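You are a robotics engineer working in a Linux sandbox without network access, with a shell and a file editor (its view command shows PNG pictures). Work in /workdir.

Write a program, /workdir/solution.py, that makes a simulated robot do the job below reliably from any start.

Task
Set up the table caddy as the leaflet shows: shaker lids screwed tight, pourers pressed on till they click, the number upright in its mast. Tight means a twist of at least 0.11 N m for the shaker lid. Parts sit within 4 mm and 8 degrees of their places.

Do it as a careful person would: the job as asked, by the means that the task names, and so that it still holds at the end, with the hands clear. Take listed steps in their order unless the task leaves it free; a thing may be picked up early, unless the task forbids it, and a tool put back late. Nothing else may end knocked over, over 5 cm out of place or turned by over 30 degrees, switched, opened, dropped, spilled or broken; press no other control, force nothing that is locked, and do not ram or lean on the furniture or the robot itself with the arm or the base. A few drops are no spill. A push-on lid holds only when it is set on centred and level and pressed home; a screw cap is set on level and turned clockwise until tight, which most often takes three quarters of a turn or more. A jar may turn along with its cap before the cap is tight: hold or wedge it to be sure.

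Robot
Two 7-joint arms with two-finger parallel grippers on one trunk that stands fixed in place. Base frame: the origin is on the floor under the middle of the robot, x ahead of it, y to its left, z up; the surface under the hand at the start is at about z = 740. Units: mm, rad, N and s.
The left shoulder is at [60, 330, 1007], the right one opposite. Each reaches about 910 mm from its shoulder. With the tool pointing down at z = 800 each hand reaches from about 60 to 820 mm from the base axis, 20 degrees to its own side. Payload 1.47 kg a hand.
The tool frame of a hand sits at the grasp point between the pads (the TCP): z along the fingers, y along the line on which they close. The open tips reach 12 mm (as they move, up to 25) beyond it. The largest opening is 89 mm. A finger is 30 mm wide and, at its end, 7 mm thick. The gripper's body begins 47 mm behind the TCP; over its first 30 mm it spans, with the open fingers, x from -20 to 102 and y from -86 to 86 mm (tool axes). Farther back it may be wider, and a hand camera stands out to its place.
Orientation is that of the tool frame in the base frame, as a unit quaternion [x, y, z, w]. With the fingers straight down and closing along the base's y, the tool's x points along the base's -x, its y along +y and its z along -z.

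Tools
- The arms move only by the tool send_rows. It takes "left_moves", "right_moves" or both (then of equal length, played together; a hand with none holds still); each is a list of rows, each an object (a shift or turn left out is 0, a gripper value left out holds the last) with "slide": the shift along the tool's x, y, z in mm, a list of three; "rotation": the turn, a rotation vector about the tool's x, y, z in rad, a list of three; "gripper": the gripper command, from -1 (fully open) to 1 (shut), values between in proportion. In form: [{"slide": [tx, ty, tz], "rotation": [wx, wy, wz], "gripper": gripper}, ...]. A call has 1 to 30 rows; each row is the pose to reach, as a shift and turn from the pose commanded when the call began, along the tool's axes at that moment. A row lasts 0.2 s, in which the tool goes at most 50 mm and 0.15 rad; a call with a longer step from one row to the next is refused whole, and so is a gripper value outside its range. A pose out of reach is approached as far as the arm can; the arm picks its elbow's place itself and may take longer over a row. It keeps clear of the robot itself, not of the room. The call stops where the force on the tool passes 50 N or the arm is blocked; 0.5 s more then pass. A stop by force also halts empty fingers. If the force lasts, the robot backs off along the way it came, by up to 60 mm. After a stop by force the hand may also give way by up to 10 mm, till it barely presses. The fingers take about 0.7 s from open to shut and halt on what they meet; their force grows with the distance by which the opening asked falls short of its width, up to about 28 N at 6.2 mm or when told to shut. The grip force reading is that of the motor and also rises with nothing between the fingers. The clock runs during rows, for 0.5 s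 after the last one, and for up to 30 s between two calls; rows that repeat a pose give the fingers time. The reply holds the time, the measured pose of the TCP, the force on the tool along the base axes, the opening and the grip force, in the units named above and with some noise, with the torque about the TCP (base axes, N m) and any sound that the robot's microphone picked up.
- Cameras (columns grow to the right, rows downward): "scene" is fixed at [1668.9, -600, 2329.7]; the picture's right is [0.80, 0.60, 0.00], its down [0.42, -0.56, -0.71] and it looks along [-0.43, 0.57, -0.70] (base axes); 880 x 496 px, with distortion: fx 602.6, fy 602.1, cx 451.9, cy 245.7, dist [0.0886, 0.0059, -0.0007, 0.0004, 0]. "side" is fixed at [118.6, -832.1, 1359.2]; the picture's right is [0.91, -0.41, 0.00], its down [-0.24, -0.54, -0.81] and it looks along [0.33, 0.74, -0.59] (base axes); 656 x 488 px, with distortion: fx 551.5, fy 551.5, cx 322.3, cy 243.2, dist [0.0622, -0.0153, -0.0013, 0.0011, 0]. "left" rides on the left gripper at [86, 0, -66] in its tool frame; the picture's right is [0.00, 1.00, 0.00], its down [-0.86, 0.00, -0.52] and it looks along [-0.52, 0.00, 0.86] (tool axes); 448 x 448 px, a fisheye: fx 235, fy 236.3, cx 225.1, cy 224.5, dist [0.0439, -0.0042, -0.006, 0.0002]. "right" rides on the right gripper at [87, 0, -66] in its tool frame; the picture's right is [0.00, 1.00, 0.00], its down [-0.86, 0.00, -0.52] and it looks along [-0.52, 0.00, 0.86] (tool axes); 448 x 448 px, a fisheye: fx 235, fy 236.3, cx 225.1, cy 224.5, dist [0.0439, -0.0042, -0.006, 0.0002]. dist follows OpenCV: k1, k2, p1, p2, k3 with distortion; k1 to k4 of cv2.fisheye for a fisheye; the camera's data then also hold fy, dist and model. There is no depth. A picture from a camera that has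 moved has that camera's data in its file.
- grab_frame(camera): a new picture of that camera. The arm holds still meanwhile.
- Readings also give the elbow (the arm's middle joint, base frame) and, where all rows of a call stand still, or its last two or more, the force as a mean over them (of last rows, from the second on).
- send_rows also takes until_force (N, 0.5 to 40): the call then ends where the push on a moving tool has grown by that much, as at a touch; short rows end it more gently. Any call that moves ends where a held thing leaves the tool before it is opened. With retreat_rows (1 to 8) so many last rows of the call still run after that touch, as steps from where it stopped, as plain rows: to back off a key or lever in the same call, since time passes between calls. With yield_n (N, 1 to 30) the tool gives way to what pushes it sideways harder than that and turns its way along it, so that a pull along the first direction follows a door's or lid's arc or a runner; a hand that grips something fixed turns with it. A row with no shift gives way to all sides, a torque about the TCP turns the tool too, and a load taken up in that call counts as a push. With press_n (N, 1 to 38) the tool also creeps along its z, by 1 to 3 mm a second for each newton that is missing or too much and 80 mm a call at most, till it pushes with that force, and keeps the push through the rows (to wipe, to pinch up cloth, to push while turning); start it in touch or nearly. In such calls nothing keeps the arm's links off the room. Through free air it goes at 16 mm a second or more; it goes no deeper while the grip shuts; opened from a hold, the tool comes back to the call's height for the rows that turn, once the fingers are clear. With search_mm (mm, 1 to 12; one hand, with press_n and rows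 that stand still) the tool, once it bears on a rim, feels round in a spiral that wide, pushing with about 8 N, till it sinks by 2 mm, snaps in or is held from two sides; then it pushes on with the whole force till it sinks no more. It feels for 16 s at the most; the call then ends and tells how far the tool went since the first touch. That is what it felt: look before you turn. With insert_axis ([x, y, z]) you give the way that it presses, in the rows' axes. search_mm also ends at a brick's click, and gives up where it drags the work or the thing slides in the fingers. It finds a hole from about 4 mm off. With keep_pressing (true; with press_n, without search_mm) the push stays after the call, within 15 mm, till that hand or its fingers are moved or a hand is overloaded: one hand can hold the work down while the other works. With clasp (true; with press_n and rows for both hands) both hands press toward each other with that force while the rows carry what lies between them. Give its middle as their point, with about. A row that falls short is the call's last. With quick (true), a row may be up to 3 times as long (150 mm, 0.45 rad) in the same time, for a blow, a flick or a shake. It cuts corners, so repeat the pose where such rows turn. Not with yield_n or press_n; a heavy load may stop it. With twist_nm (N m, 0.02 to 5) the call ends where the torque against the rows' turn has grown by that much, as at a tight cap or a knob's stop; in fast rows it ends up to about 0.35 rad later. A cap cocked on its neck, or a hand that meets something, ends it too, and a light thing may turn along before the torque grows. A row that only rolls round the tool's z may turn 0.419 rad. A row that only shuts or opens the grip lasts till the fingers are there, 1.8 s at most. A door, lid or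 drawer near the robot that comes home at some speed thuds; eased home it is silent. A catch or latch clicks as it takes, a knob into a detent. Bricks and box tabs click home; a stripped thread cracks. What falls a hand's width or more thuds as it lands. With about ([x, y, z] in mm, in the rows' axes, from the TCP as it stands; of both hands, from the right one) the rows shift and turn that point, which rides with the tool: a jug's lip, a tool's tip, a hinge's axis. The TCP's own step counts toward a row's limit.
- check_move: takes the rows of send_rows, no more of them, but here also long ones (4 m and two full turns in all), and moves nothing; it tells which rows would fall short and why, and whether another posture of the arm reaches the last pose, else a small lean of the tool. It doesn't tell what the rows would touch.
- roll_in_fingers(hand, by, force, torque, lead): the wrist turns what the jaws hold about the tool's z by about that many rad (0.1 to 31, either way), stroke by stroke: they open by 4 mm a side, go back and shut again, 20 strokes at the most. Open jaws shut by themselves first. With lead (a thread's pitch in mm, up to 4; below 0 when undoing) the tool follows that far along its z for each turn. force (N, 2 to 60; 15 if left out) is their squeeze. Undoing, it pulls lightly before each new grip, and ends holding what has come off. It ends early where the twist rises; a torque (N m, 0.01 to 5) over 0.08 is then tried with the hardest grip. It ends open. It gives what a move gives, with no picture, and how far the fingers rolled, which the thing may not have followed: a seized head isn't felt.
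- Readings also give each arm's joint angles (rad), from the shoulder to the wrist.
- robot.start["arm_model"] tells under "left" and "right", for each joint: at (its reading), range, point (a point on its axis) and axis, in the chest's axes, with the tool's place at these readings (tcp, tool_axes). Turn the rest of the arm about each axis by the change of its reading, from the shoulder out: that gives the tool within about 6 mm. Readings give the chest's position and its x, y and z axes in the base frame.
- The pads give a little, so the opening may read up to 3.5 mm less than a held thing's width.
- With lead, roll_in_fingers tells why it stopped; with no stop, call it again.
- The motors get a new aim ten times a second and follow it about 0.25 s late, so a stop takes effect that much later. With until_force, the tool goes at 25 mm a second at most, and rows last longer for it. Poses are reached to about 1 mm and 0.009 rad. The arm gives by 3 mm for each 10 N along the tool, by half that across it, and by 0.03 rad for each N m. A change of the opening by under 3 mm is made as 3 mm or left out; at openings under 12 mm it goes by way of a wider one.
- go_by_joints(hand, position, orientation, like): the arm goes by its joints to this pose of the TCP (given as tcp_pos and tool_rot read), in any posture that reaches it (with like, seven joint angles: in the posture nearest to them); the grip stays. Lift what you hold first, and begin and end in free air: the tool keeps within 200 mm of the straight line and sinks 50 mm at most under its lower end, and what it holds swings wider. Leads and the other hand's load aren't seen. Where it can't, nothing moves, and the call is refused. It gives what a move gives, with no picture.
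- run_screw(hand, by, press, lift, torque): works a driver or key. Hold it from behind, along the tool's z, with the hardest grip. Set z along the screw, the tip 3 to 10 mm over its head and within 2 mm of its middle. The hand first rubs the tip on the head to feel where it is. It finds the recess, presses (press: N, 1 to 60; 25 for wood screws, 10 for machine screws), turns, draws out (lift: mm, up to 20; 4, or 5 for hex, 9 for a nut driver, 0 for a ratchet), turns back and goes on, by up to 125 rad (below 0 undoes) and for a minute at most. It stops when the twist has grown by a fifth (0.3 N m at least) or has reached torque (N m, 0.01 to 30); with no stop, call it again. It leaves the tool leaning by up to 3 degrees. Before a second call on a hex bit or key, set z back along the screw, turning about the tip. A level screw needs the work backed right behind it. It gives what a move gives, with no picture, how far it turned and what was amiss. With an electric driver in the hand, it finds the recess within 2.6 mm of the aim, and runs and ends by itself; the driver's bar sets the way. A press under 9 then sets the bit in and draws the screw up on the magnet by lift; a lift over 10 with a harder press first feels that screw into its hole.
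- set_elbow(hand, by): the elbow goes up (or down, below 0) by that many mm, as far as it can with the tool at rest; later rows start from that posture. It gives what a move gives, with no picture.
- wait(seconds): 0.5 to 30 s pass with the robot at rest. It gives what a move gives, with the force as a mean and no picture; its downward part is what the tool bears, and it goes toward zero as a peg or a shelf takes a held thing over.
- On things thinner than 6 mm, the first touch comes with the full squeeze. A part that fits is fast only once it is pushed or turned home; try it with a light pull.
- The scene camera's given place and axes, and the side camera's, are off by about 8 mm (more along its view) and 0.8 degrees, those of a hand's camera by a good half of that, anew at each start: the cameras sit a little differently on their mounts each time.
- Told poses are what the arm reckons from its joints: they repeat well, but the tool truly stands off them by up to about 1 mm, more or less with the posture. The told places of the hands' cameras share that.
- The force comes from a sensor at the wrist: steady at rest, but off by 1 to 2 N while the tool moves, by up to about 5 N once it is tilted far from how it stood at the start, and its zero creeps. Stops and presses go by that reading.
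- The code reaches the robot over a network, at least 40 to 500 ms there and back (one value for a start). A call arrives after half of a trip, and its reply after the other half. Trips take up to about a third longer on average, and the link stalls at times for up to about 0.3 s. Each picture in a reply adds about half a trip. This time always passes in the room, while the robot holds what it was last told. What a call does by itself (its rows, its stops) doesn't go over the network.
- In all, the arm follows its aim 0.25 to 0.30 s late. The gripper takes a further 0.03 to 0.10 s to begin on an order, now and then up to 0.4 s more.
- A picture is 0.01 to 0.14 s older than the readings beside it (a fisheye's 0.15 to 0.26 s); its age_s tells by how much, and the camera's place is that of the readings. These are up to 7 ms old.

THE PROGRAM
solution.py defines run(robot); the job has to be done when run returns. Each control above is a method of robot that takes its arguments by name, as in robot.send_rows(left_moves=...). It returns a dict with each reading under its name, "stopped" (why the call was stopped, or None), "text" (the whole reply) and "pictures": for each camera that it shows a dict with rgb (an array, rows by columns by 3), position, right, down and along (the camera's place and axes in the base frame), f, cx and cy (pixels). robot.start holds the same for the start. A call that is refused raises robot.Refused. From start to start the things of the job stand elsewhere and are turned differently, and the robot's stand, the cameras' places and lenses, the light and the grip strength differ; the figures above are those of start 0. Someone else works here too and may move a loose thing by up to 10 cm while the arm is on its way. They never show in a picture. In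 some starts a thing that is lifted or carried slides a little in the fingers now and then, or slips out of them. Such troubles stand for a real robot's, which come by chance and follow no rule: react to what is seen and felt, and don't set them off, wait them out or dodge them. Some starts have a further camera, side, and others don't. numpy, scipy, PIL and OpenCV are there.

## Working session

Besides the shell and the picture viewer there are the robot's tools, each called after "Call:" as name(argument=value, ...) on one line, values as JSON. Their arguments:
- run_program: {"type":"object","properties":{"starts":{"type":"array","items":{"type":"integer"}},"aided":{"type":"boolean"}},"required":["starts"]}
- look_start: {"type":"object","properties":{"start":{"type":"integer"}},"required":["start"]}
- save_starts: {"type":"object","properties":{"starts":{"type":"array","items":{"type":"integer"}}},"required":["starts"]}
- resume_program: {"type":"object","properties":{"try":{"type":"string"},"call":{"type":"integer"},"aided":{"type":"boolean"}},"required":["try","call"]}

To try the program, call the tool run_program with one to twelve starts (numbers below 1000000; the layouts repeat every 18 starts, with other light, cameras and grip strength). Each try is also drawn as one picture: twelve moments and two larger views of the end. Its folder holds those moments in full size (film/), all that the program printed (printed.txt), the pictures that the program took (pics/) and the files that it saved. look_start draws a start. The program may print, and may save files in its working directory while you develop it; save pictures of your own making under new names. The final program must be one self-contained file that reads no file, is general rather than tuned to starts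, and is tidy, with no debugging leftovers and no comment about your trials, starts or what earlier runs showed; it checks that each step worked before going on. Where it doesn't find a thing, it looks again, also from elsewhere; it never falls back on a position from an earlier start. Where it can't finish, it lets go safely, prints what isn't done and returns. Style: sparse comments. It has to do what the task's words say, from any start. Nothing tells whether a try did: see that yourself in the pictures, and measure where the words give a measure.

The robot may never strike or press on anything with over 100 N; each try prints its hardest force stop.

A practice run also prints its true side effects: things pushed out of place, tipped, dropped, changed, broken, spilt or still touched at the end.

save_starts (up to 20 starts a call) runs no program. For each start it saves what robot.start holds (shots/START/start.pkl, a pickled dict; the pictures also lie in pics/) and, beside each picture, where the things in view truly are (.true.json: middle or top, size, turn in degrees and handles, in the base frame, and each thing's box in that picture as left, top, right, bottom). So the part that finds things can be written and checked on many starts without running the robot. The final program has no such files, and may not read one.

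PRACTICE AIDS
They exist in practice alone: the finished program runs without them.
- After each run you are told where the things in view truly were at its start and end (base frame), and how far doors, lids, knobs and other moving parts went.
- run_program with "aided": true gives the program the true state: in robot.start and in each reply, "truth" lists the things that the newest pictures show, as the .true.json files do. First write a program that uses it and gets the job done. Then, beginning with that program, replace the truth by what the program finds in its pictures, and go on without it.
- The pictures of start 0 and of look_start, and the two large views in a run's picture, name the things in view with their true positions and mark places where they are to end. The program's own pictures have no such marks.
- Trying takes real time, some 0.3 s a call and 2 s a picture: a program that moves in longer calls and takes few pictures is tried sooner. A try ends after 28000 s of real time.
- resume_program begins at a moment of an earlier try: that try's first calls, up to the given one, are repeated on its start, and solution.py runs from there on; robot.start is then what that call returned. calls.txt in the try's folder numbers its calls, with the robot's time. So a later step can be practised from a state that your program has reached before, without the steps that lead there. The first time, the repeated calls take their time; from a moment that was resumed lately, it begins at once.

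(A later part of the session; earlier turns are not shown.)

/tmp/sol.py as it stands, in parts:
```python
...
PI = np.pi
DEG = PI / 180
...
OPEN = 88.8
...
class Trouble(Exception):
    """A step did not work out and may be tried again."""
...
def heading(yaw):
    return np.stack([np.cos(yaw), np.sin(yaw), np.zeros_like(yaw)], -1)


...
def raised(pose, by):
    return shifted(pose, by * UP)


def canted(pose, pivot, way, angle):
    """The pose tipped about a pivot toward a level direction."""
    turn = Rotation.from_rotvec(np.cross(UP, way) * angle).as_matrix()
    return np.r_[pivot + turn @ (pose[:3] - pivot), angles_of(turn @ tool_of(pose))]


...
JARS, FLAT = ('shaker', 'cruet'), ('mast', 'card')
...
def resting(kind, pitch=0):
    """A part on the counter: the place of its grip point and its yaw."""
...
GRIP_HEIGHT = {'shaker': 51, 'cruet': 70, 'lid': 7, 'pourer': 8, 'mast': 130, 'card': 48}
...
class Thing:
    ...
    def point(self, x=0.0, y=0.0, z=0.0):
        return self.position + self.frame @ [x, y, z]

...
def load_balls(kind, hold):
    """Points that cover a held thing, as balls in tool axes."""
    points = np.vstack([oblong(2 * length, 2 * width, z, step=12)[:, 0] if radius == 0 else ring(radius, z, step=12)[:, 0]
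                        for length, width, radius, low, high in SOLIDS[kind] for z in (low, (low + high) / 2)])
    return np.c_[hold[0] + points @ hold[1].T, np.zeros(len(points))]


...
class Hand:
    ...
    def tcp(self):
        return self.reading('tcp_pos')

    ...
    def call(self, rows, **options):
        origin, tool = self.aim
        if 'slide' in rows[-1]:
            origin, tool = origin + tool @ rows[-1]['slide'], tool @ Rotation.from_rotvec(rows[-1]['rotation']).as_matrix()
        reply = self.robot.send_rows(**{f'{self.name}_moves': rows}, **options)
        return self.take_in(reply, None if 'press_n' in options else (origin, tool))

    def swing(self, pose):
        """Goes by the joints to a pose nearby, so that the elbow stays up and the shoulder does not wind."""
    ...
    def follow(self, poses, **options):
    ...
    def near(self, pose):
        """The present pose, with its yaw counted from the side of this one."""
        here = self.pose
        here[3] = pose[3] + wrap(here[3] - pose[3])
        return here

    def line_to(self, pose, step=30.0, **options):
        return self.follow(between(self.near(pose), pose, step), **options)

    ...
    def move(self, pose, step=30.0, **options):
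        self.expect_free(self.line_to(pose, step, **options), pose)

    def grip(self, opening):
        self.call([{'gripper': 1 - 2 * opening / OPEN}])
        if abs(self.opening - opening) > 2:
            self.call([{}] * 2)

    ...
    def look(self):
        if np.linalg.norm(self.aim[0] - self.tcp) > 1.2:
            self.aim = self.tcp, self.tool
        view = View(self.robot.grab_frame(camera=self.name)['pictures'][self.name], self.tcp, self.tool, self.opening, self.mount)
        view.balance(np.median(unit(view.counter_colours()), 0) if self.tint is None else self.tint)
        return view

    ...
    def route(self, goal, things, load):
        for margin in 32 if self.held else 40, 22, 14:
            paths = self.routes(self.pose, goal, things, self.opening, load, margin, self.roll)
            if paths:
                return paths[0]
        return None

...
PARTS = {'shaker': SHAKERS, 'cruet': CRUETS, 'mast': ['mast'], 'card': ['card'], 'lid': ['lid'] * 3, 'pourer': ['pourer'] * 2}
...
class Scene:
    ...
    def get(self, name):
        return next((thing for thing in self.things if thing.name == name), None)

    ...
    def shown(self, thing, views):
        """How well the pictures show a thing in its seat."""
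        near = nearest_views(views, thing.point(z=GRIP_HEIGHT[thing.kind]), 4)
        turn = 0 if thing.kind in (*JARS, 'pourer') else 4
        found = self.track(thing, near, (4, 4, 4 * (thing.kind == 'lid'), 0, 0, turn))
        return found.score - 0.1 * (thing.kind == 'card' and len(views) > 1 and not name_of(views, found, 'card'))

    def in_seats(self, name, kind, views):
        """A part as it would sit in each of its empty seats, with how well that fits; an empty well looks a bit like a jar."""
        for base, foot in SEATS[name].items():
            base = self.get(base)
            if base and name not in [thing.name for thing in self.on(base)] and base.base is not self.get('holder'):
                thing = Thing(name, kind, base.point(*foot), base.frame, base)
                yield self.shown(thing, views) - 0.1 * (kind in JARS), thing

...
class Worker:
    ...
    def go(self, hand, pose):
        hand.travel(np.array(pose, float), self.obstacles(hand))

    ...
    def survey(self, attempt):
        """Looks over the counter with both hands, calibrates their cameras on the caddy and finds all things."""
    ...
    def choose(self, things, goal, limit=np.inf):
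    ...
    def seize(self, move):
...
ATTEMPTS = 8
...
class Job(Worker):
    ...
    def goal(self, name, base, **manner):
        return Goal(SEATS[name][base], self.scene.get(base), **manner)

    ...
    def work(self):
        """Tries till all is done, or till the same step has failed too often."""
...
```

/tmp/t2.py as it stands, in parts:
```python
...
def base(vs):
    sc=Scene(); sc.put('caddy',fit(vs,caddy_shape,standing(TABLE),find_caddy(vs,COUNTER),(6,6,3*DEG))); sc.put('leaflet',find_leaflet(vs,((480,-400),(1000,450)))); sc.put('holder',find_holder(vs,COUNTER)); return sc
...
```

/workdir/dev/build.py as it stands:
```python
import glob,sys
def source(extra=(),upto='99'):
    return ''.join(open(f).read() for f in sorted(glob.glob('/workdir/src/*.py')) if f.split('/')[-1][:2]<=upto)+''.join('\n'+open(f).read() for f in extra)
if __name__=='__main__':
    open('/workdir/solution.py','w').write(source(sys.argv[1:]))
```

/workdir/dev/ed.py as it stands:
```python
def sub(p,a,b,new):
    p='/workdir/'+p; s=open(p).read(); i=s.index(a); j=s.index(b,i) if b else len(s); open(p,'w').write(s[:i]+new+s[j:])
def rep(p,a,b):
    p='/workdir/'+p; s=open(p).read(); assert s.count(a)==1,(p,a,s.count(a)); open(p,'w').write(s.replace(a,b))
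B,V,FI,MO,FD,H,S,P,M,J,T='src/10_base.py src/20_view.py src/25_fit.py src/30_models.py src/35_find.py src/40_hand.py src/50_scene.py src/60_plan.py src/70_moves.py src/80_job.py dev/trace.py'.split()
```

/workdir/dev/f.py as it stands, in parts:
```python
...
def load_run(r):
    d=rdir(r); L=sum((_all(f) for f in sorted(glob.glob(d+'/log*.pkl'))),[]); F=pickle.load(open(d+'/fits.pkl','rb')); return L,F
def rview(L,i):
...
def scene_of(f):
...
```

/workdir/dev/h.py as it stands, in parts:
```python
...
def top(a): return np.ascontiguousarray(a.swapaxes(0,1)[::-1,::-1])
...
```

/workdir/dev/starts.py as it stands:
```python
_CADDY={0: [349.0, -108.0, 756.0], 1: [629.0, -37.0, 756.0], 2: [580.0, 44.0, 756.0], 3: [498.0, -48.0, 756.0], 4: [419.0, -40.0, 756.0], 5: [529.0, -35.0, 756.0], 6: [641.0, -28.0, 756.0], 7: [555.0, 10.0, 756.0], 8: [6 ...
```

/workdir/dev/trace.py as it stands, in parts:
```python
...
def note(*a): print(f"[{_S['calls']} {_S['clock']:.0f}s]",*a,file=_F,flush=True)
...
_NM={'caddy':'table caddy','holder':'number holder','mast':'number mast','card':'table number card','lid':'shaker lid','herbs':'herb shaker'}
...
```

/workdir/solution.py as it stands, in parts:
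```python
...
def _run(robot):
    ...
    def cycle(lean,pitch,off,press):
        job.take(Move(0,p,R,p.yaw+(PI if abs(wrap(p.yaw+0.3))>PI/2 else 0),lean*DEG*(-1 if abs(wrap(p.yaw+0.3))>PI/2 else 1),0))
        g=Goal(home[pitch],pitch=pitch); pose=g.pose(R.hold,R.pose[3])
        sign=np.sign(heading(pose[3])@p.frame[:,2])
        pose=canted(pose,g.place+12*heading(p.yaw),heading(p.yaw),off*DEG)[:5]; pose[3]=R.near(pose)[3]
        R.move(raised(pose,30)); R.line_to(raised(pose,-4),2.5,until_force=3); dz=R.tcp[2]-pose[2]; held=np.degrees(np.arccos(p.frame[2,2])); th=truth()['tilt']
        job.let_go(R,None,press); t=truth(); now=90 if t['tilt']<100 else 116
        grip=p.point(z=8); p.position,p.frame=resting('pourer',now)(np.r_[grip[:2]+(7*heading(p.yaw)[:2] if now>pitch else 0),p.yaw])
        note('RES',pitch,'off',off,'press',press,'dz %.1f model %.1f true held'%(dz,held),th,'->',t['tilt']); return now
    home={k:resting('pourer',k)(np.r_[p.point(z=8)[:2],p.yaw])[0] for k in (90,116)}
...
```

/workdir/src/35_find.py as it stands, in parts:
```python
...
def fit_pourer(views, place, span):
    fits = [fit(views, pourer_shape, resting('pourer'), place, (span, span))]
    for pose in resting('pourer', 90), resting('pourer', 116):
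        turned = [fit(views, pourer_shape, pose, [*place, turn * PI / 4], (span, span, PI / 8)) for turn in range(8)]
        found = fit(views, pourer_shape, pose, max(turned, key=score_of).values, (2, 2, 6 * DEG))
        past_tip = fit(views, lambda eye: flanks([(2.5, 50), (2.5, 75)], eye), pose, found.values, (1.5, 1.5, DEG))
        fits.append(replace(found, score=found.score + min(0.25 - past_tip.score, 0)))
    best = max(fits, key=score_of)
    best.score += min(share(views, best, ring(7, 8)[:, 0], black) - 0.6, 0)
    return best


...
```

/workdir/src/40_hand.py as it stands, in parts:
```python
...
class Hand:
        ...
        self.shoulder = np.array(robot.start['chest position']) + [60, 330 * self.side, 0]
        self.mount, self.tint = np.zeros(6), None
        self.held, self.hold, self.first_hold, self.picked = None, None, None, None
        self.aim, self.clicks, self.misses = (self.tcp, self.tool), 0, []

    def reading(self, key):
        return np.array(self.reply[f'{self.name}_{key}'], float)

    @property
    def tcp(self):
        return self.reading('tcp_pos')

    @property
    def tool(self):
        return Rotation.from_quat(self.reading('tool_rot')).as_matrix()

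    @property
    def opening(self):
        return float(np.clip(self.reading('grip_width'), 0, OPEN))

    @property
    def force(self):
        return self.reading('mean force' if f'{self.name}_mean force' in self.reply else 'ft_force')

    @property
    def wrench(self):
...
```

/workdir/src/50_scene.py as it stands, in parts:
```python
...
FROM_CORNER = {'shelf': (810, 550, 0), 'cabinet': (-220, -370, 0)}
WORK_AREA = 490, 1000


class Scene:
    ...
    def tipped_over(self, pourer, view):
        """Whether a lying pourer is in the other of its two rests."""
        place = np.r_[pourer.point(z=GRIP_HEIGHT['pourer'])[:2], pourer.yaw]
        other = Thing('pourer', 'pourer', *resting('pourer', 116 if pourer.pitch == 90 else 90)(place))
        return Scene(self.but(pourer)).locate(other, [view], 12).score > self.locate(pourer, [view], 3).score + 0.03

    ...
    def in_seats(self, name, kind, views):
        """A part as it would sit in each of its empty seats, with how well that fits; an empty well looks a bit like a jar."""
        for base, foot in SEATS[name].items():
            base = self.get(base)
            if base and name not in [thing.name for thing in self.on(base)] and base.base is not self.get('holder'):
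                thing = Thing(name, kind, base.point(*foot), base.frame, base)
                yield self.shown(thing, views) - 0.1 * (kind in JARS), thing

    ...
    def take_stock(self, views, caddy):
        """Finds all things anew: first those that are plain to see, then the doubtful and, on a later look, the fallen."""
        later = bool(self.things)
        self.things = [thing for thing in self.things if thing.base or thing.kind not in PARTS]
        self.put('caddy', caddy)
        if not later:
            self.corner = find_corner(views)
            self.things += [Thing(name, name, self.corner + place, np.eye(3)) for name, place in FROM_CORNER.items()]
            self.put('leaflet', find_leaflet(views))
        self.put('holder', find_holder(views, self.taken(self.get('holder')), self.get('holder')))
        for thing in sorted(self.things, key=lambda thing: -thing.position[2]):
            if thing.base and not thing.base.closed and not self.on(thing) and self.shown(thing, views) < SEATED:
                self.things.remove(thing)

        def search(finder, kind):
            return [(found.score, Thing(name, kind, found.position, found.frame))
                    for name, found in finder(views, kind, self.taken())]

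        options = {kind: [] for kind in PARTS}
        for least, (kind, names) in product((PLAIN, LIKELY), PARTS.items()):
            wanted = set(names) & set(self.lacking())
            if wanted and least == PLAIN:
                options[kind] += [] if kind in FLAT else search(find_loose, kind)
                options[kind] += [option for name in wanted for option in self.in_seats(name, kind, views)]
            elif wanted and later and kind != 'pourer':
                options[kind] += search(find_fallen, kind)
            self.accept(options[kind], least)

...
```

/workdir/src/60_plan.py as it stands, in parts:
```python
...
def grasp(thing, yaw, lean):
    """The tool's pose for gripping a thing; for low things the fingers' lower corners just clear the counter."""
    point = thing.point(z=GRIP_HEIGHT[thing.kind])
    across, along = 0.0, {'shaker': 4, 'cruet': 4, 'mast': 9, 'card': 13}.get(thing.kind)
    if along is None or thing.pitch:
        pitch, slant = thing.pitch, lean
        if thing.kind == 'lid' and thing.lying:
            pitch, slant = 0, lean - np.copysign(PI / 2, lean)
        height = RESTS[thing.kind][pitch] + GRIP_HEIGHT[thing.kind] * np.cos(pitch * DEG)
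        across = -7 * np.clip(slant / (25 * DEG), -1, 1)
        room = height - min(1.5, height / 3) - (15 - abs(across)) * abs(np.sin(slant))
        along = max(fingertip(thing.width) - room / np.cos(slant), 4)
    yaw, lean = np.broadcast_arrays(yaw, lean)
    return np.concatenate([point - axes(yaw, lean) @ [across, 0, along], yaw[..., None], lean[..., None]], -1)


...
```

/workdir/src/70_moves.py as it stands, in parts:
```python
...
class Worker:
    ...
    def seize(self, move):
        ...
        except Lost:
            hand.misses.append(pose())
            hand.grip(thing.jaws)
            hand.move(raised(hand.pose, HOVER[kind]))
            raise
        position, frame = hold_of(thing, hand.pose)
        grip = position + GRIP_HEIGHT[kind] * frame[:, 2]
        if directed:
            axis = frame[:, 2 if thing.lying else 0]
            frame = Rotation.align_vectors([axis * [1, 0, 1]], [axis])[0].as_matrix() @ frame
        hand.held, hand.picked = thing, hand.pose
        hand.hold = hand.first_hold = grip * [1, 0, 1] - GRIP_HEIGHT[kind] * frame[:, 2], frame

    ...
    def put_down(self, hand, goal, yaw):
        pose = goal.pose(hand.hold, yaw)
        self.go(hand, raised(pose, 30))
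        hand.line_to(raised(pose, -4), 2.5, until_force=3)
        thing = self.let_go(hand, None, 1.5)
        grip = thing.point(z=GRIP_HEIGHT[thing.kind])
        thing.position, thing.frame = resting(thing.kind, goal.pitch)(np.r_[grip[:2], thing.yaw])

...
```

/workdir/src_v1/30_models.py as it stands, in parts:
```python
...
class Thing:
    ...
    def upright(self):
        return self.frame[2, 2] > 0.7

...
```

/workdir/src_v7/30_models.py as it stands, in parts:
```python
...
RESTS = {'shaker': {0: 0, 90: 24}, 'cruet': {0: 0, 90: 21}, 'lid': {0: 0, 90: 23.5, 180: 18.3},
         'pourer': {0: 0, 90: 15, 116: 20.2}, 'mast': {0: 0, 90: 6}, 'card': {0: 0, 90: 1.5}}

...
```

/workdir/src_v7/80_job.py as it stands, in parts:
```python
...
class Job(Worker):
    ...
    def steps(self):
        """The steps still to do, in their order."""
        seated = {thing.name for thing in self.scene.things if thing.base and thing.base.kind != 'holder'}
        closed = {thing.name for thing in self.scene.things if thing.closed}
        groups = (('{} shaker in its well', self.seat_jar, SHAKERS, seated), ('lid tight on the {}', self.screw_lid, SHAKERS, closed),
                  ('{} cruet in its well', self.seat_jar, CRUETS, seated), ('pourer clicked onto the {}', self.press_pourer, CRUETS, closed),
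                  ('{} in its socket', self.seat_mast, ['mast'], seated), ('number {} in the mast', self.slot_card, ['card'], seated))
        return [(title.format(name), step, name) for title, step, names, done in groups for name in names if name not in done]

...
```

```bash
cd /workdir && for d in runs/045*; do grep -h "RES\|TROUBLE" $d/notes.txt | cut -d' ' -f4- | sed 's/true held //; s/model //; s/^116 off 0 press 1.5 dz [-0-9.]* //' | paste - - ; echo; done
```

```text
116.2 116 -> 115	90 off 0 press 1.5 dz 2.2 89.9 89 -> 115
90 off -4 press 1.5 dz 3.1 86.4 86 -> 115	90 off 4 press 1.5 dz 1.6 94.1 93 -> 90
116.1 116 -> 115	90 off 0 press 0 dz 2.1 89.9 89 -> 115
90 off -8 press 1.5 dz 2.4 82.2 82 -> 115	90 off -4 press 0 dz 2.8 86.0 85 -> 115
90 off 4 press 0 dz 1.8 94.1 93 -> 90	116.0 116 -> 115
90 off -2 press 1.5 dz 2.7 87.8 87 -> 115	90 off 2 press 1.5 dz 2.6 92.2 92 -> 90

116.0 116 -> 115	90 off 0 press 1.5 dz 0.2 90.1 89 -> 90
116.1 116 -> 115	90 off -4 press 1.5 dz 0.7 85.9 85 -> 115
90 off 4 press 1.5 dz 0.4 94.0 93 -> 90	115.8 116 -> 115
90 off 0 press 0 dz 0.3 89.8 89 -> 115	90 off -8 press 1.5 dz 3.2 82.2 81 -> 90
115.8 116 -> 115	90 off -4 press 0 dz 0.7 86.0 85 -> 115
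90 off 4 press 0 dz 0.2 93.8 93 -> 90	116.1 116 -> 115
90 off -2 press 1.5 dz 0.6 88.0 87 -> 115	90 off 2 press 1.5 dz 0.6 92.0 91 -> 90

116.1 116 -> 115	90 off 0 press 1.5 dz 2.5 90.0 89 -> 115
90 off -4 press 1.5 dz 2.8 86.1 86 -> 90	115.7 116 -> 115
90 off 4 press 1.5 dz 2.2 94.3 94 -> 90	116.0 116 -> 115
90 off 0 press 0 dz 2.7 90.2 90 -> 115	90 off -8 press 1.5 dz 3.0 81.9 81 -> 115
90 off -4 press 0 dz 2.4 86.1 85 -> 115	90 off 4 press 0 dz 2.3 94.1 93 -> 90
115.8 116 -> 115	90 off -2 press 1.5 dz 2.3 88.1 88 -> 115
90 off 2 press 1.5 dz 2.2 92.2 92 -> 90	
```

```bash
cd /workdir/dev && python3 - <<'EOF'
from ed import *
rep(MO,"116: 20.2","115: 20.2")
rep(FD,"resting('pourer', 116)","resting('pourer', 115)")
rep(S,"116 if pourer.pitch","115 if pourer.pitch")
rep(MO,"""    @property
    def jaws(self):
        return min(self.width + (24 if self.kind in FLAT else 19), OPEN)
""","""    @property
    def sway(self):
        \"\"\"The offset of the grip of a thing that leans sideways in its slot; the shutting jaws set it upright.\"\"\"
        across = heading(self.yaw + PI / 2)
        return GRIP_HEIGHT[self.kind] * (self.frame[:, 2] @ across) * across

    @property
    def jaws(self):
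        return min(self.width + (24 if self.kind in FLAT else 19) + 2 * np.linalg.norm(self.sway), OPEN)
""")
rep(P,"    point = thing.point(z=GRIP_HEIGHT[thing.kind])\n","    point = thing.point(z=GRIP_HEIGHT[thing.kind]) - thing.sway\n")
rep(M,"""            axis = frame[:, 2 if thing.lying else 0]
            frame = Rotation.align_vectors([axis * [1, 0, 1]], [axis])[0].as_matrix() @ frame""","""            across = frame[:, 0 if thing.lying else 1]
            frame = Rotation.align_vectors([across * [0, 1, 0]], [across])[0].as_matrix() @ frame""")
rep(S,"""                thing = Thing(name, kind, base.point(*foot), base.frame, base)
                yield self.shown(thing, views) - 0.1 * (kind in JARS), thing""","""                for tilt in product((0, -HOLDER_PLAY, HOLDER_PLAY) if base.kind == 'holder' else [0], repeat=2):
                    thing = Thing(name, kind, base.point(*foot), base.frame @ Rotation.from_rotvec([*tilt, 0]).as_matrix(), base)
                    yield self.shown(thing, views) - 0.1 * (kind in JARS) - 0.06 * any(tilt), thing""")
rep(S,"WORK_AREA = 490, 1000\n","WORK_AREA = 490, 1000\nHOLDER_PLAY = 8.5 * DEG\n")
rep(S,"if thing.base or thing.kind not in PARTS]","if thing.seated or thing.kind not in PARTS]")
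rep(MO,"""    @property
    def lying(self):""","""    @property
    def seated(self):
        return bool(self.base) and self.base.kind != 'holder'

    @property
    def lying(self):""")
rep(J,"if thing.base and thing.base.kind != 'holder'}","if thing.seated}")
rep(M,"""        pose = goal.pose(hand.hold, yaw)
        self.go(hand, raised(pose, 30))""","""        # A lying cap that meets the counter with its open end first rocks over onto its top.
        pose = replace(goal, pitch=goal.pitch + 2.5 * (goal.pitch == 90)).pose(hand.hold, yaw)
        self.go(hand, raised(pose, 30))""")
EOF
grep -n "116" ../src/*.py; cat x5.py; cat > /tmp/g.py <<'EOF'
from f import *
np.set_printoptions(precision=2,suppress=True,linewidth=200)
L,F=load_run('044_start169')
for a in 125,138:
    vs=[rview(L,i) for i in range(a,a+12)]
    sc,t=scene_of(F[427]); sc.things=[x for x in sc.things if x.kind not in FLAT]
    for n in 'mast','card': print(n,np.array([s for s,t in sc.in_seats(n,n,vs)]))
EOF
PYTHONPATH=.:$PYTHONPATH python3 /tmp/g.py
```

```text
def _which(robot):
    c=[t for t in robot.start['truth'] if t['name']=='table caddy'][0]['centre']
    return min(_CADDY,key=lambda s:np.linalg.norm(np.array(_CADDY[s])-c))
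_TODROP=[]; _RNG=np.random.default_rng(5); _JOB=[]
_follow=Hand.follow
def _dropping(self,poses,**o):
    t=self.held
    if t and _S.get('tag')=='bring' and t.kind in _TODROP and not getattr(_S.get('last'),'kind',0)==-1 and len(poses)>3 and not o and np.linalg.norm((poses[-1]-poses[0])[:2])>60 and _S.get('n',{}).get(t.kind)!=len(_JOB[0].steps()):
        caddy=_JOB[0].scene.get('caddy'); far=[k for k,p in enumerate(poses[:18]) if k>0 and (_OVER or caddy.distance(np.r_[p[:2],750])>55)] or [1]
        k=int(_RNG.choice(far)); _TODROP.remove(t.kind); _S.setdefault('n',{})[t.kind]=len(_JOB[0].steps())
        rows=self.rows(poses[:k+1]); rows[k-1]['gripper']=max(1-2*(self.opening+10)/OPEN,-1); self.held=None; t.base=None
        note('DROP',t.name,poses[k]); self.call(rows); self.call([{}]*3); self.call([{'gripper':1}]); raise Trouble('dropped')
    return _follow(self,poses,**o)
Hand.follow=_dropping
def _run(robot):
    _TODROP.extend(_DROPS.get(_which(robot),())); _JOB.append(Job(robot)); _JOB[0].work()
mast [0.26 0.18 0.21 0.54 0.23 0.17 0.17 0.14 0.19 0.18]
card [0.68 0.45 0.48 0.45 0.29 0.36 0.61 0.48 0.22]
mast [0.39 0.21 0.23 0.61 0.24 0.22 0.17 0.13 0.18 0.23]
card [0.65 0.44 0.47 0.48 0.31 0.32 0.62 0.48 0.27]
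```

```bash
cd /workdir/dev && cat > x6.py <<'EOF'
# needs _DROPS={layout:[kinds]}, _ONLY={layout:[step names]}, _LEAN={layout:(dx,dy)}
def _which(robot):
    c=[t for t in robot.start['truth'] if t['name']=='table caddy'][0]['centre']
    return min(_CADDY,key=lambda s:np.linalg.norm(np.array(_CADDY[s])-c))
_TODROP=[]; _RNG=[]
_travel=Hand.travel
def _dropping(self,goal,things):
    t=self.held
    if t and _S.get('tag')=='bring' and t.kind in _TODROP:
        path=self.route(goal,things,load_balls(t.kind,self.hold))
        if path is not None and len(path)>3:
            _TODROP.remove(t.kind); k=int(_RNG[0].uniform(0,1)**1.5*(len(path)-2))
            if path[0,2]>self.tcp[2]+4: self.line_to(path[0])
            for i in list(range(4,k,5))+[k]*(k>0): self.swing(path[i])
            rows=self.rows([self.near(path[k+1])+(path[k+1]-self.near(path[k+1]))*s for s in (.3,.65,1)]); rows[0]['gripper']=max(1-2*(self.opening+12)/OPEN,-1); self.held=None; t.base=None
            note('DROP',t.name,path[k]); self.call(rows); self.call([{}]*6); self.look()
            n=_NM.get(t.name,t.name if t.kind=='pourer' else t.name+' '+t.kind); c=[x for x in _S['truth'] if x['name']==n]
            if c: x=min(c,key=lambda x:np.linalg.norm((x['centre']-path[k][:3])[:2])); note('DROP at',np.array(x['centre']),'tilt',x['tilt'])
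            raise Trouble('dropped')
    return _travel(self,goal,things)
Hand.travel=_dropping
def _run(robot):
    global ATTEMPTS
    w=_which(robot); _TODROP.extend(_DROPS.get(w,())); _RNG.append(np.random.default_rng(w+_SEED)); job=Job(robot); ATTEMPTS=7
    if w in _ONLY:
        steps=Job.steps; Job.steps=lambda s:[x for x in steps(s) if any(o in x[0] for o in _ONLY[w])]
    if w in _LEAN:
        job.survey(0); m=job.scene.get('mast'); move=job.choose([m],job.goal('mast','caddy',turns=(0,PI),rise=36)); job.seize(move); h=move.hand; p=h.pose
        way=m.frame@[*_LEAN[w],0]; foot=m.point(z=8)
        h.follow([canted(p,foot,way,a*DEG) for a in np.arange(1,9.1,1)]); h.held=None; h.grip(60); h.move(raised(h.pose,60)); h.look()
        note('DROP lean',[(x['centre'],x['tilt']) for x in _S['truth'] if x['name']=='number mast'])
    job.work()
EOF
cat > /tmp/d.py <<'EOF'
_SEED=0
_DROPS={0:['card','card'],2:['mast','card'],3:['mast','mast','card'],5:['mast','card','card'],6:['mast','mast'],8:['mast','card'],10:['card','card'],15:['mast','mast','card']}
_ONLY={k:['mast'] for k in _DROPS}
_LEAN={0:(0,1),10:(1,0),2:(-1,-1)}
EOF
cd .. && python3 dev/build.py dev/trace.py dev/starts.py /tmp/d.py dev/x6.py && python3 -c "import solution"
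```

```text
(no output)
```

Call:
run_program(starts=[0,2,3,5,6,8,10,15], aided=true)

```text
start 0: the program ran to its end; ended at 166 s after 85 calls; force stops 0; side effects: none; picture: runs/046_start0/film.png
truly, at the start (base frame, mm): table caddy middle [349.0, -108.0, 756.0], turned 173.0 degrees; cheese shaker middle [357.0, 268.0, 777.0], turned 34.0 degrees; chili shaker middle [524.0, 119.0, 777.0], turned 66.0 degrees; herb shaker middle [332.0, 129.0, 777.0], turned -65.0 degrees; oil cruet middle [370.0, 25.0, 793.0], turned 67.0 degrees; vinegar cruet middle [510.0, -9.0, 793.0], turned -47.0 degrees; number mast middle [503.0, -245.0, 815.0], turned -96.0 degrees; table number card middle [494.0, -330.0, 776.0], turned -96.0 degrees; shaker lid middle [322.0, -335.0, 749.0], turned -35.0 degrees; shaker lid middle [577.0, -235.0, 749.0], turned 84.0 degrees; shaker lid middle [410.0, -291.0, 749.0], turned -101.0 degrees; pourer middle [300.0, -265.0, 755.0], turned 7.0 degrees; pourer middle [383.0, -478.0, 755.0], turned 168.0 degrees; caddy leaflet middle [692.0, 30.0, 873.0], turned -88.0 degrees; number holder middle [499.0, -290.0, 751.0], turned -96.0 degrees
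truly, at the end (base frame, mm): table caddy middle [349.0, -108.0, 756.0], turned 173.0 degrees; cheese shaker middle [357.0, 268.0, 777.0], turned 34.0 degrees; chili shaker middle [524.0, 119.0, 777.0], turned 66.0 degrees; herb shaker middle [332.0, 129.0, 777.0], turned -65.0 degrees; oil cruet middle [370.0, 25.0, 793.0], turned 67.0 degrees; vinegar cruet middle [510.0, -9.0, 793.0], turned -47.0 degrees; number mast middle [513.0, -247.0, 815.0], turned -96.0 degrees; table number card middle [494.0, -330.0, 776.0], turned -96.0 degrees; shaker lid middle [322.0, -335.0, 749.0], turned -35.0 degrees; shaker lid middle [577.0, -235.0, 749.0], turned 84.0 degrees; shaker lid middle [410.0, -291.0, 749.0], turned -101.0 degrees; pourer middle [300.0, -265.0, 755.0], turned 7.0 degrees; pourer middle [383.0, -478.0, 755.0], turned 168.0 degrees; number holder middle [499.0, -290.0, 751.0], turned -96.0 degrees; portion collar middle [340.0, 480.0, 746.0], turned -90.0 degrees; portion collar middle [340.0, 545.0, 746.0], turned -90.0 degrees
EXC tr(s._r,n)(**k)
           ~~~~~~~~~~~~~~~^^^^^
           ~~~~~~~~~~~~^^
Refused: row 1 steps farther than a row can; nothing moved

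start 2: the program ran to its end; ended at 148 s after 82 calls; force stops 0; side effects: none; picture: runs/046_start2/film.png
truly, at the start (base frame, mm): table caddy middle [580.0, 44.0, 756.0], turned 3.0 degrees; cheese shaker middle [564.0, -154.0, 777.0], turned 171.0 degrees; chili shaker middle [623.0, 349.0, 777.0], turned -175.0 degrees; herb shaker middle [654.0, -143.0, 777.0], turned 123.0 degrees; oil cruet middle [704.0, 274.0, 793.0], turned 93.0 degrees; vinegar cruet middle [753.0, 166.0, 793.0], turned -63.0 degrees; number mast middle [719.0, -248.0, 815.0], turned -79.0 degrees; table number card middle [735.0, -332.0, 776.0], turned -79.0 degrees; shaker lid middle [504.0, -320.0, 749.0], turned -142.0 degrees; shaker lid middle [501.0, -416.0, 749.0], turned -140.0 degrees; shaker lid middle [610.0, -361.0, 749.0], turned 131.0 degrees; pourer middle [530.0, -247.0, 755.0], turned 161.0 degrees; pourer middle [746.0, -98.0, 755.0], turned -55.0 degrees
truly, at the end (base frame, mm): table caddy middle [580.0, 44.0, 756.0], turned 3.0 degrees; cheese shaker middle [564.0, -154.0, 777.0], turned 171.0 degrees; chili shaker middle [623.0, 349.0, 777.0], turned -175.0 degrees; herb shaker middle [654.0, -143.0, 777.0], turned 123.0 degrees; oil cruet middle [704.0, 274.0, 793.0], turned 93.0 degrees; vinegar cruet middle [753.0, 166.0, 793.0], turned -63.0 degrees; number mast middle [707.0, -240.0, 816.0], turned -80.0 degrees; table number card middle [735.0, -332.0, 776.0], turned -79.0 degrees; shaker lid middle [504.0, -320.0, 749.0], turned -142.0 degrees; shaker lid middle [501.0, -416.0, 749.0], turned -140.0 degrees; shaker lid middle [610.0, -361.0, 749.0], turned 131.0 degrees; pourer middle [530.0, -247.0, 755.0], turned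 161.0 degrees; pourer middle [746.0, -98.0, 755.0], turned -55.0 degrees; number holder middle [727.0, -292.0, 751.0], turned -79.0 degrees; caddy leaflet middle [904.0, 2.0, 873.0], turned -89.0 degrees; portion collar middle [540.0, 480.0, 746.0], turned -90.0 degrees
EXC tr(s._r,n)(**k)
           ~~~~~~~~~~~~~~~^^^^^
           ~~~~~~~~~~~~^^
Refused: row 1 steps farther than a row can; nothing moved

start 3: the program ran to its end; ended at 928 s after 498 calls; force stops 0; side effects: none; picture: runs/046_start3/film.png
truly, at the start (base frame, mm): table caddy middle [498.0, -48.0, 756.0], turned 88.0 degrees; cheese shaker middle [489.0, 168.0, 777.0], turned 15.0 degrees; chili shaker middle [412.0, 196.0, 777.0], turned -75.0 degrees; herb shaker middle [283.0, 123.0, 777.0], turned 125.0 degrees; oil cruet middle [359.0, 62.0, 793.0], turned 22.0 degrees; vinegar cruet middle [310.0, 210.0, 793.0], turned 14.0 degrees; number mast middle [505.0, -220.0, 815.0], turned -90.0 degrees; table number card middle [505.0, -305.0, 776.0], turned -90.0 degrees; shaker lid middle [330.0, -439.0, 749.0], turned -76.0 degrees; shaker lid middle [376.0, -269.0, 749.0], turned 50.0 degrees; shaker lid middle [328.0, -33.0, 749.0], turned 146.0 degrees; pourer middle [269.0, -279.0, 755.0], turned -43.0 degrees; pourer middle [627.0, -269.0, 755.0], turned 25.0 degrees; number holder middle [505.0, -265.0, 751.0], turned -90.0 degrees; caddy leaflet middle [688.0, 18.0, 873.0], turned -91.0 degrees
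truly, at the end (base frame, mm): table caddy middle [498.0, -48.0, 756.0], turned 88.0 degrees; cheese shaker middle [489.0, 168.0, 777.0], turned 15.0 degrees; chili shaker middle [412.0, 196.0, 777.0], turned -75.0 degrees; herb shaker middle [283.0, 123.0, 777.0], turned 125.0 degrees; oil cruet middle [359.0, 62.0, 793.0], turned 22.0 degrees; vinegar cruet middle [310.0, 210.0, 793.0], turned 14.0 degrees; number mast middle [588.0, -164.0, 763.0], turned -25.0 degrees; table number card middle [505.0, -305.0, 776.0], turned -90.0 degrees; shaker lid middle [330.0, -439.0, 749.0], turned -76.0 degrees; shaker lid middle [376.0, -269.0, 749.0], turned 50.0 degrees; shaker lid middle [328.0, -33.0, 749.0], turned 146.0 degrees; pourer middle [269.0, -279.0, 755.0], turned -43.0 degrees; pourer middle [627.0, -269.0, 755.0], turned 25.0 degrees; portion collar middle [340.0, 480.0, 746.0], turned -90.0 degrees; portion collar middle [340.0, 545.0, 746.0], turned -90.0 degrees; pump knob middle [440.0, 435.0, 751.0], turned -90.0 degrees
Trouble: dropped
Trouble: dropped
Trouble: not found: mast
Trouble: not found: mast
Trouble: not found: mast
Trouble: not found: mast
Trouble: not found: mast
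Not done: mast in its socket; number card in the mast; final check

start 5: the program ran to its end; ended at 892 s after 471 calls; force stops 0; side effects: none; picture: runs/046_start5/film.png
truly, at the start (base frame, mm): table caddy middle [529.0, -35.0, 756.0], turned -5.0 degrees; cheese shaker middle [465.0, 223.0, 777.0], turned 91.0 degrees; chili shaker middle [600.0, 302.0, 777.0], turned -168.0 degrees; herb shaker middle [455.0, 112.0, 777.0], turned -141.0 degrees; oil cruet middle [364.0, 71.0, 793.0], turned -53.0 degrees; vinegar cruet middle [615.0, 152.0, 793.0], turned 76.0 degrees; number mast middle [619.0, -263.0, 815.0], turned -84.0 degrees; table number card middle [628.0, -348.0, 776.0], turned -84.0 degrees; shaker lid middle [411.0, -302.0, 749.0], turned -172.0 degrees; shaker lid middle [720.0, -290.0, 749.0], turned 153.0 degrees; shaker lid middle [413.0, -388.0, 749.0], turned 9.0 degrees; pourer middle [427.0, -187.0, 755.0], turned 160.0 degrees; pourer middle [487.0, -321.0, 755.0], turned -170.0 degrees; number holder middle [623.0, -308.0, 751.0], turned -84.0 degrees
truly, at the end (base frame, mm): table caddy middle [529.0, -35.0, 756.0], turned -5.0 degrees; cheese shaker middle [465.0, 223.0, 777.0], turned 91.0 degrees; chili shaker middle [600.0, 302.0, 777.0], turned -168.0 degrees; herb shaker middle [455.0, 112.0, 777.0], turned -141.0 degrees; oil cruet middle [364.0, 71.0, 793.0], turned -53.0 degrees; vinegar cruet middle [615.0, 152.0, 793.0], turned 76.0 degrees; number mast middle [564.0, -95.0, 843.0], turned -34.0 degrees; table number card middle [628.0, -348.0, 776.0], turned -84.0 degrees; shaker lid middle [411.0, -302.0, 749.0], turned -172.0 degrees; shaker lid middle [720.0, -290.0, 749.0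], turned 153.0 degrees; shaker lid middle [413.0, -388.0, 749.0], turned 9.0 degrees; pourer middle [427.0, -187.0, 755.0], turned 160.0 degrees; pourer middle [487.0, -321.0, 755.0], turned -170.0 degrees; portion collar middle [440.0, 480.0, 746.0], turned -90.0 degrees; portion collar middle [440.0, 545.0, 746.0], turned -90.0 degrees; guide bush middle [450.0, 620.0, 747.0], turned -90.0 degrees
Trouble: dropped
Trouble: not found: mast
Trouble: not found: mast
Trouble: not found: mast
Trouble: not found: mast
Trouble: not found: mast
Trouble: not found: mast
Not done: mast in its socket; number card in the mast; final check

start 6: the program ran to its end; ended at 721 s after 368 calls; force stops 0; side effects: none; picture: runs/046_start6/film.png
truly, at the start (base frame, mm): table caddy middle [641.0, -28.0, 756.0], turned -88.0 degrees; cheese shaker middle [436.0, 6.0, 777.0], turned -124.0 degrees; chili shaker middle [651.0, 210.0, 777.0], turned -128.0 degrees; herb shaker middle [488.0, 218.0, 777.0], turned -85.0 degrees; oil cruet middle [484.0, 112.0, 793.0], turned 174.0 degrees; vinegar cruet middle [627.0, 303.0, 793.0], turned 180.0 degrees; number mast middle [697.0, -199.0, 815.0], turned -98.0 degrees; table number card middle [685.0, -283.0, 776.0], turned -98.0 degrees; shaker lid middle [578.0, -369.0, 749.0], turned 10.0 degrees; shaker lid middle [474.0, -254.0, 749.0], turned -98.0 degrees; shaker lid middle [471.0, -138.0, 749.0], turned 103.0 degrees; pourer middle [403.0, -180.0, 755.0], turned 169.0 degrees; pourer middle [554.0, -276.0, 755.0], turned -174.0 degrees; number holder middle [691.0, -244.0, 751.0], turned -98.0 degrees; pump knob middle [590.0, 435.0, 751.0], turned -90.0 degrees; portion collar middle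 [490.0, 480.0, 746.0], turned -90.0 degrees
truly, at the end (base frame, mm): table caddy middle [641.0, -27.0, 756.0], turned -88.0 degrees; cheese shaker middle [436.0, 6.0, 777.0], turned -124.0 degrees; chili shaker middle [651.0, 210.0, 777.0], turned -128.0 degrees; herb shaker middle [488.0, 218.0, 777.0], turned -85.0 degrees; oil cruet middle [484.0, 112.0, 793.0], turned 174.0 degrees; vinegar cruet middle [627.0, 303.0, 793.0], turned 180.0 degrees; number mast middle [679.0, -25.0, 818.0], turned -88.0 degrees; table number card middle [679.0, -24.0, 907.0], turned -89.0 degrees; shaker lid middle [578.0, -369.0, 749.0], turned 10.0 degrees; shaker lid middle [474.0, -254.0, 749.0], turned -98.0 degrees; shaker lid middle [471.0, -138.0, 749.0], turned 103.0 degrees; pourer middle [433.0, -66.0, 755.0], turned 75.0 degrees; pourer middle [425.0, -101.0, 755.0], turned -97.0 degrees; portion collar middle [490.0, 480.0, 746.0], turned -90.0 degrees; portion collar middle [490.0, 545.0, 746.0], turned -90.0 degrees; guide bush middle [500.0, 620.0, 747.0], turned -90.0 degrees
Trouble: dropped
Trouble: dropped

start 8: the program ran to its end; ended at 772 s after 399 calls; force stops 0; side effects: tc card on the floor; picture: runs/046_start8/film.png
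truly, at the start (base frame, mm): table caddy middle [644.0, 13.0, 756.0], turned -176.0 degrees; cheese shaker middle [494.0, 170.0, 777.0], turned 57.0 degrees; chili shaker middle [741.0, 277.0, 777.0], turned -10.0 degrees; herb shaker middle [595.0, 196.0, 777.0], turned 107.0 degrees; oil cruet middle [564.0, 320.0, 793.0], turned -176.0 degrees; vinegar cruet middle [760.0, 164.0, 793.0], turned 6.0 degrees; number mast middle [738.0, -148.0, 815.0], turned -110.0 degrees; table number card middle [708.0, -227.0, 776.0], turned -110.0 degrees; shaker lid middle [557.0, -333.0, 749.0], turned 17.0 degrees; shaker lid middle [669.0, -414.0, 749.0], turned -80.0 degrees; shaker lid middle [470.0, -65.0, 749.0], turned 7.0 degrees; pourer middle [521.0, -448.0, 755.0], turned 137.0 degrees; pourer middle [569.0, -165.0, 755.0], turned 63.0 degrees; pump knob middle [640.0, 435.0, 751.0], turned -90.0 degrees
truly, at the end (base frame, mm): table caddy middle [644.0, 12.0, 756.0], turned -176.0 degrees; cheese shaker middle [494.0, 170.0, 777.0], turned 57.0 degrees; chili shaker middle [741.0, 277.0, 777.0], turned -10.0 degrees; herb shaker middle [595.0, 196.0, 777.0], turned 107.0 degrees; oil cruet middle [564.0, 320.0, 793.0], turned -176.0 degrees; vinegar cruet middle [760.0, 164.0, 793.0], turned 6.0 degrees; number mast middle [647.0, -25.0, 818.0], turned -176.0 degrees; table number card middle [467.0, -109.0, 1.0], turned -127.0 degrees; shaker lid middle [557.0, -333.0, 749.0], turned 17.0 degrees; shaker lid middle [669.0, -414.0, 749.0], turned -80.0 degrees; shaker lid middle [470.0, -65.0, 749.0], turned 7.0 degrees; pourer middle [521.0, -448.0, 755.0], turned 137.0 degrees; pourer middle [569.0, -165.0, 755.0], turned 63.0 degrees; portion collar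 middle [540.0, 480.0, 746.0], turned -90.0 degrees; portion collar middle [540.0, 545.0, 746.0], turned -90.0 degrees; guide bush middle [550.0, 620.0, 747.0], turned -90.0 degrees
Trouble: dropped
Trouble: dropped
Trouble: not found: card

start 10: the program ran to its end; ended at 1171 s after 699 calls; force stops 0; side effects: none; picture: runs/046_start10/film.png
truly, at the start (base frame, mm): table caddy middle [513.0, -77.0, 756.0], turned -157.0 degrees; cheese shaker middle [473.0, 332.0, 777.0], turned -149.0 degrees; chili shaker middle [523.0, 191.0, 777.0], turned 154.0 degrees; herb shaker middle [636.0, 86.0, 777.0], turned 25.0 degrees; oil cruet middle [514.0, 109.0, 793.0], turned -145.0 degrees; vinegar cruet middle [445.0, 207.0, 793.0], turned -121.0 degrees; number mast middle [683.0, -138.0, 815.0], turned -92.0 degrees; table number card middle [680.0, -223.0, 776.0], turned -92.0 degrees; shaker lid middle [548.0, -379.0, 749.0], turned 23.0 degrees; shaker lid middle [472.0, -324.0, 749.0], turned -179.0 degrees; shaker lid middle [591.0, -281.0, 749.0], turned 152.0 degrees; pourer middle [499.0, -231.0, 755.0], turned -21.0 degrees; pourer middle [385.0, -238.0, 755.0], turned -159.0 degrees
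truly, at the end (base frame, mm): table caddy middle [512.0, -76.0, 756.0], turned -157.0 degrees; cheese shaker middle [473.0, 332.0, 777.0], turned -149.0 degrees; chili shaker middle [523.0, 191.0, 777.0], turned 154.0 degrees; herb shaker middle [636.0, 86.0, 777.0], turned 25.0 degrees; oil cruet middle [514.0, 109.0, 793.0], turned -145.0 degrees; vinegar cruet middle [445.0, 207.0, 793.0], turned -121.0 degrees; number mast middle [528.0, -111.0, 818.0], turned -157.0 degrees; table number card middle [572.0, -165.0, 741.0], turned 27.0 degrees; shaker lid middle [548.0, -379.0, 749.0], turned 23.0 degrees; shaker lid middle [472.0, -324.0, 749.0], turned -179.0 degrees; shaker lid middle [588.0, -283.0, 749.0], turned 154.0 degrees; pourer middle [499.0, -231.0, 755.0], turned -21.0 degrees; pourer middle [385.0, -238.0, 755.0], turned -159.0 degrees; portion collar middle [490.0, 480.0, 746.0], turned -90.0 degrees; portion collar middle [490.0, 545.0, 746.0], turned -90.0 degrees; guide bush middle [500.0, 620.0, 747.0], turned -90.0 degrees
Trouble: dropped
Trouble: no grasp takes the card to its place
Trouble: no grasp takes the card to its place
Trouble: no grasp takes the card to its place
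Trouble: no grasp takes the card to its place
Trouble: dropped
Trouble: no grasp takes the card to its place
Not done: number card in the mast; final check

start 15: the program ran to its end; ended at 999 s after 478 calls; force stops 0; side effects: none; picture: runs/046_start15/film.png
truly, at the start (base frame, mm): table caddy middle [455.0, -55.0, 756.0], turned -94.0 degrees; cheese shaker middle [445.0, 192.0, 777.0], turned -73.0 degrees; chili shaker middle [328.0, 71.0, 777.0], turned 16.0 degrees; herb shaker middle [492.0, 275.0, 777.0], turned -109.0 degrees; oil cruet middle [486.0, 102.0, 793.0], turned -147.0 degrees; vinegar cruet middle [343.0, 215.0, 793.0], turned -17.0 degrees; number mast middle [516.0, -218.0, 815.0], turned -89.0 degrees; table number card middle [517.0, -303.0, 776.0], turned -89.0 degrees; shaker lid middle [401.0, -390.0, 749.0], turned 31.0 degrees; shaker lid middle [302.0, -307.0, 749.0], turned -113.0 degrees; shaker lid middle [304.0, -43.0, 749.0], turned 73.0 degrees; pourer middle [606.0, -287.0, 755.0], turned -69.0 degrees; pourer middle [373.0, -198.0, 755.0], turned -4.0 degrees; number holder middle [517.0, -263.0, 751.0], turned -89.0 degrees; caddy leaflet middle [666.0, 65.0, 873.0], turned -92.0 degrees; pump knob middle [440.0, 435.0, 751.0], turned -90.0 degrees
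truly, at the end (base frame, mm): table caddy middle [455.0, -55.0, 756.0], turned -94.0 degrees; cheese shaker middle [445.0, 192.0, 777.0], turned -73.0 degrees; chili shaker middle [328.0, 71.0, 777.0], turned 16.0 degrees; herb shaker middle [492.0, 275.0, 777.0], turned -109.0 degrees; oil cruet middle [486.0, 102.0, 793.0], turned -147.0 degrees; vinegar cruet middle [343.0, 215.0, 793.0], turned -17.0 degrees; number mast middle [507.0, -234.0, 783.0], turned -89.0 degrees; table number card middle [517.0, -303.0, 776.0], turned -89.0 degrees; shaker lid middle [401.0, -390.0, 749.0], turned 31.0 degrees; shaker lid middle [302.0, -307.0, 749.0], turned -113.0 degrees; shaker lid middle [304.0, -43.0, 749.0], turned 73.0 degrees; pourer middle [606.0, -287.0, 755.0], turned -69.0 degrees; pourer middle [373.0, -198.0, 755.0], turned -4.0 degrees; portion collar middle [340.0, 480.0, 746.0], turned -90.0 degrees; portion collar middle [340.0, 545.0, 746.0], turned -90.0 degrees; pump knob middle [440.0, 435.0, 751.0], turned -90.0 degrees
Trouble: dropped
Trouble: not found: mast
Trouble: not found: mast
Trouble: not found: mast
Trouble: not found: mast
Trouble: not found: mast
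Trouble: not found: mast
Not done: mast in its socket; number card in the mast; final check
```

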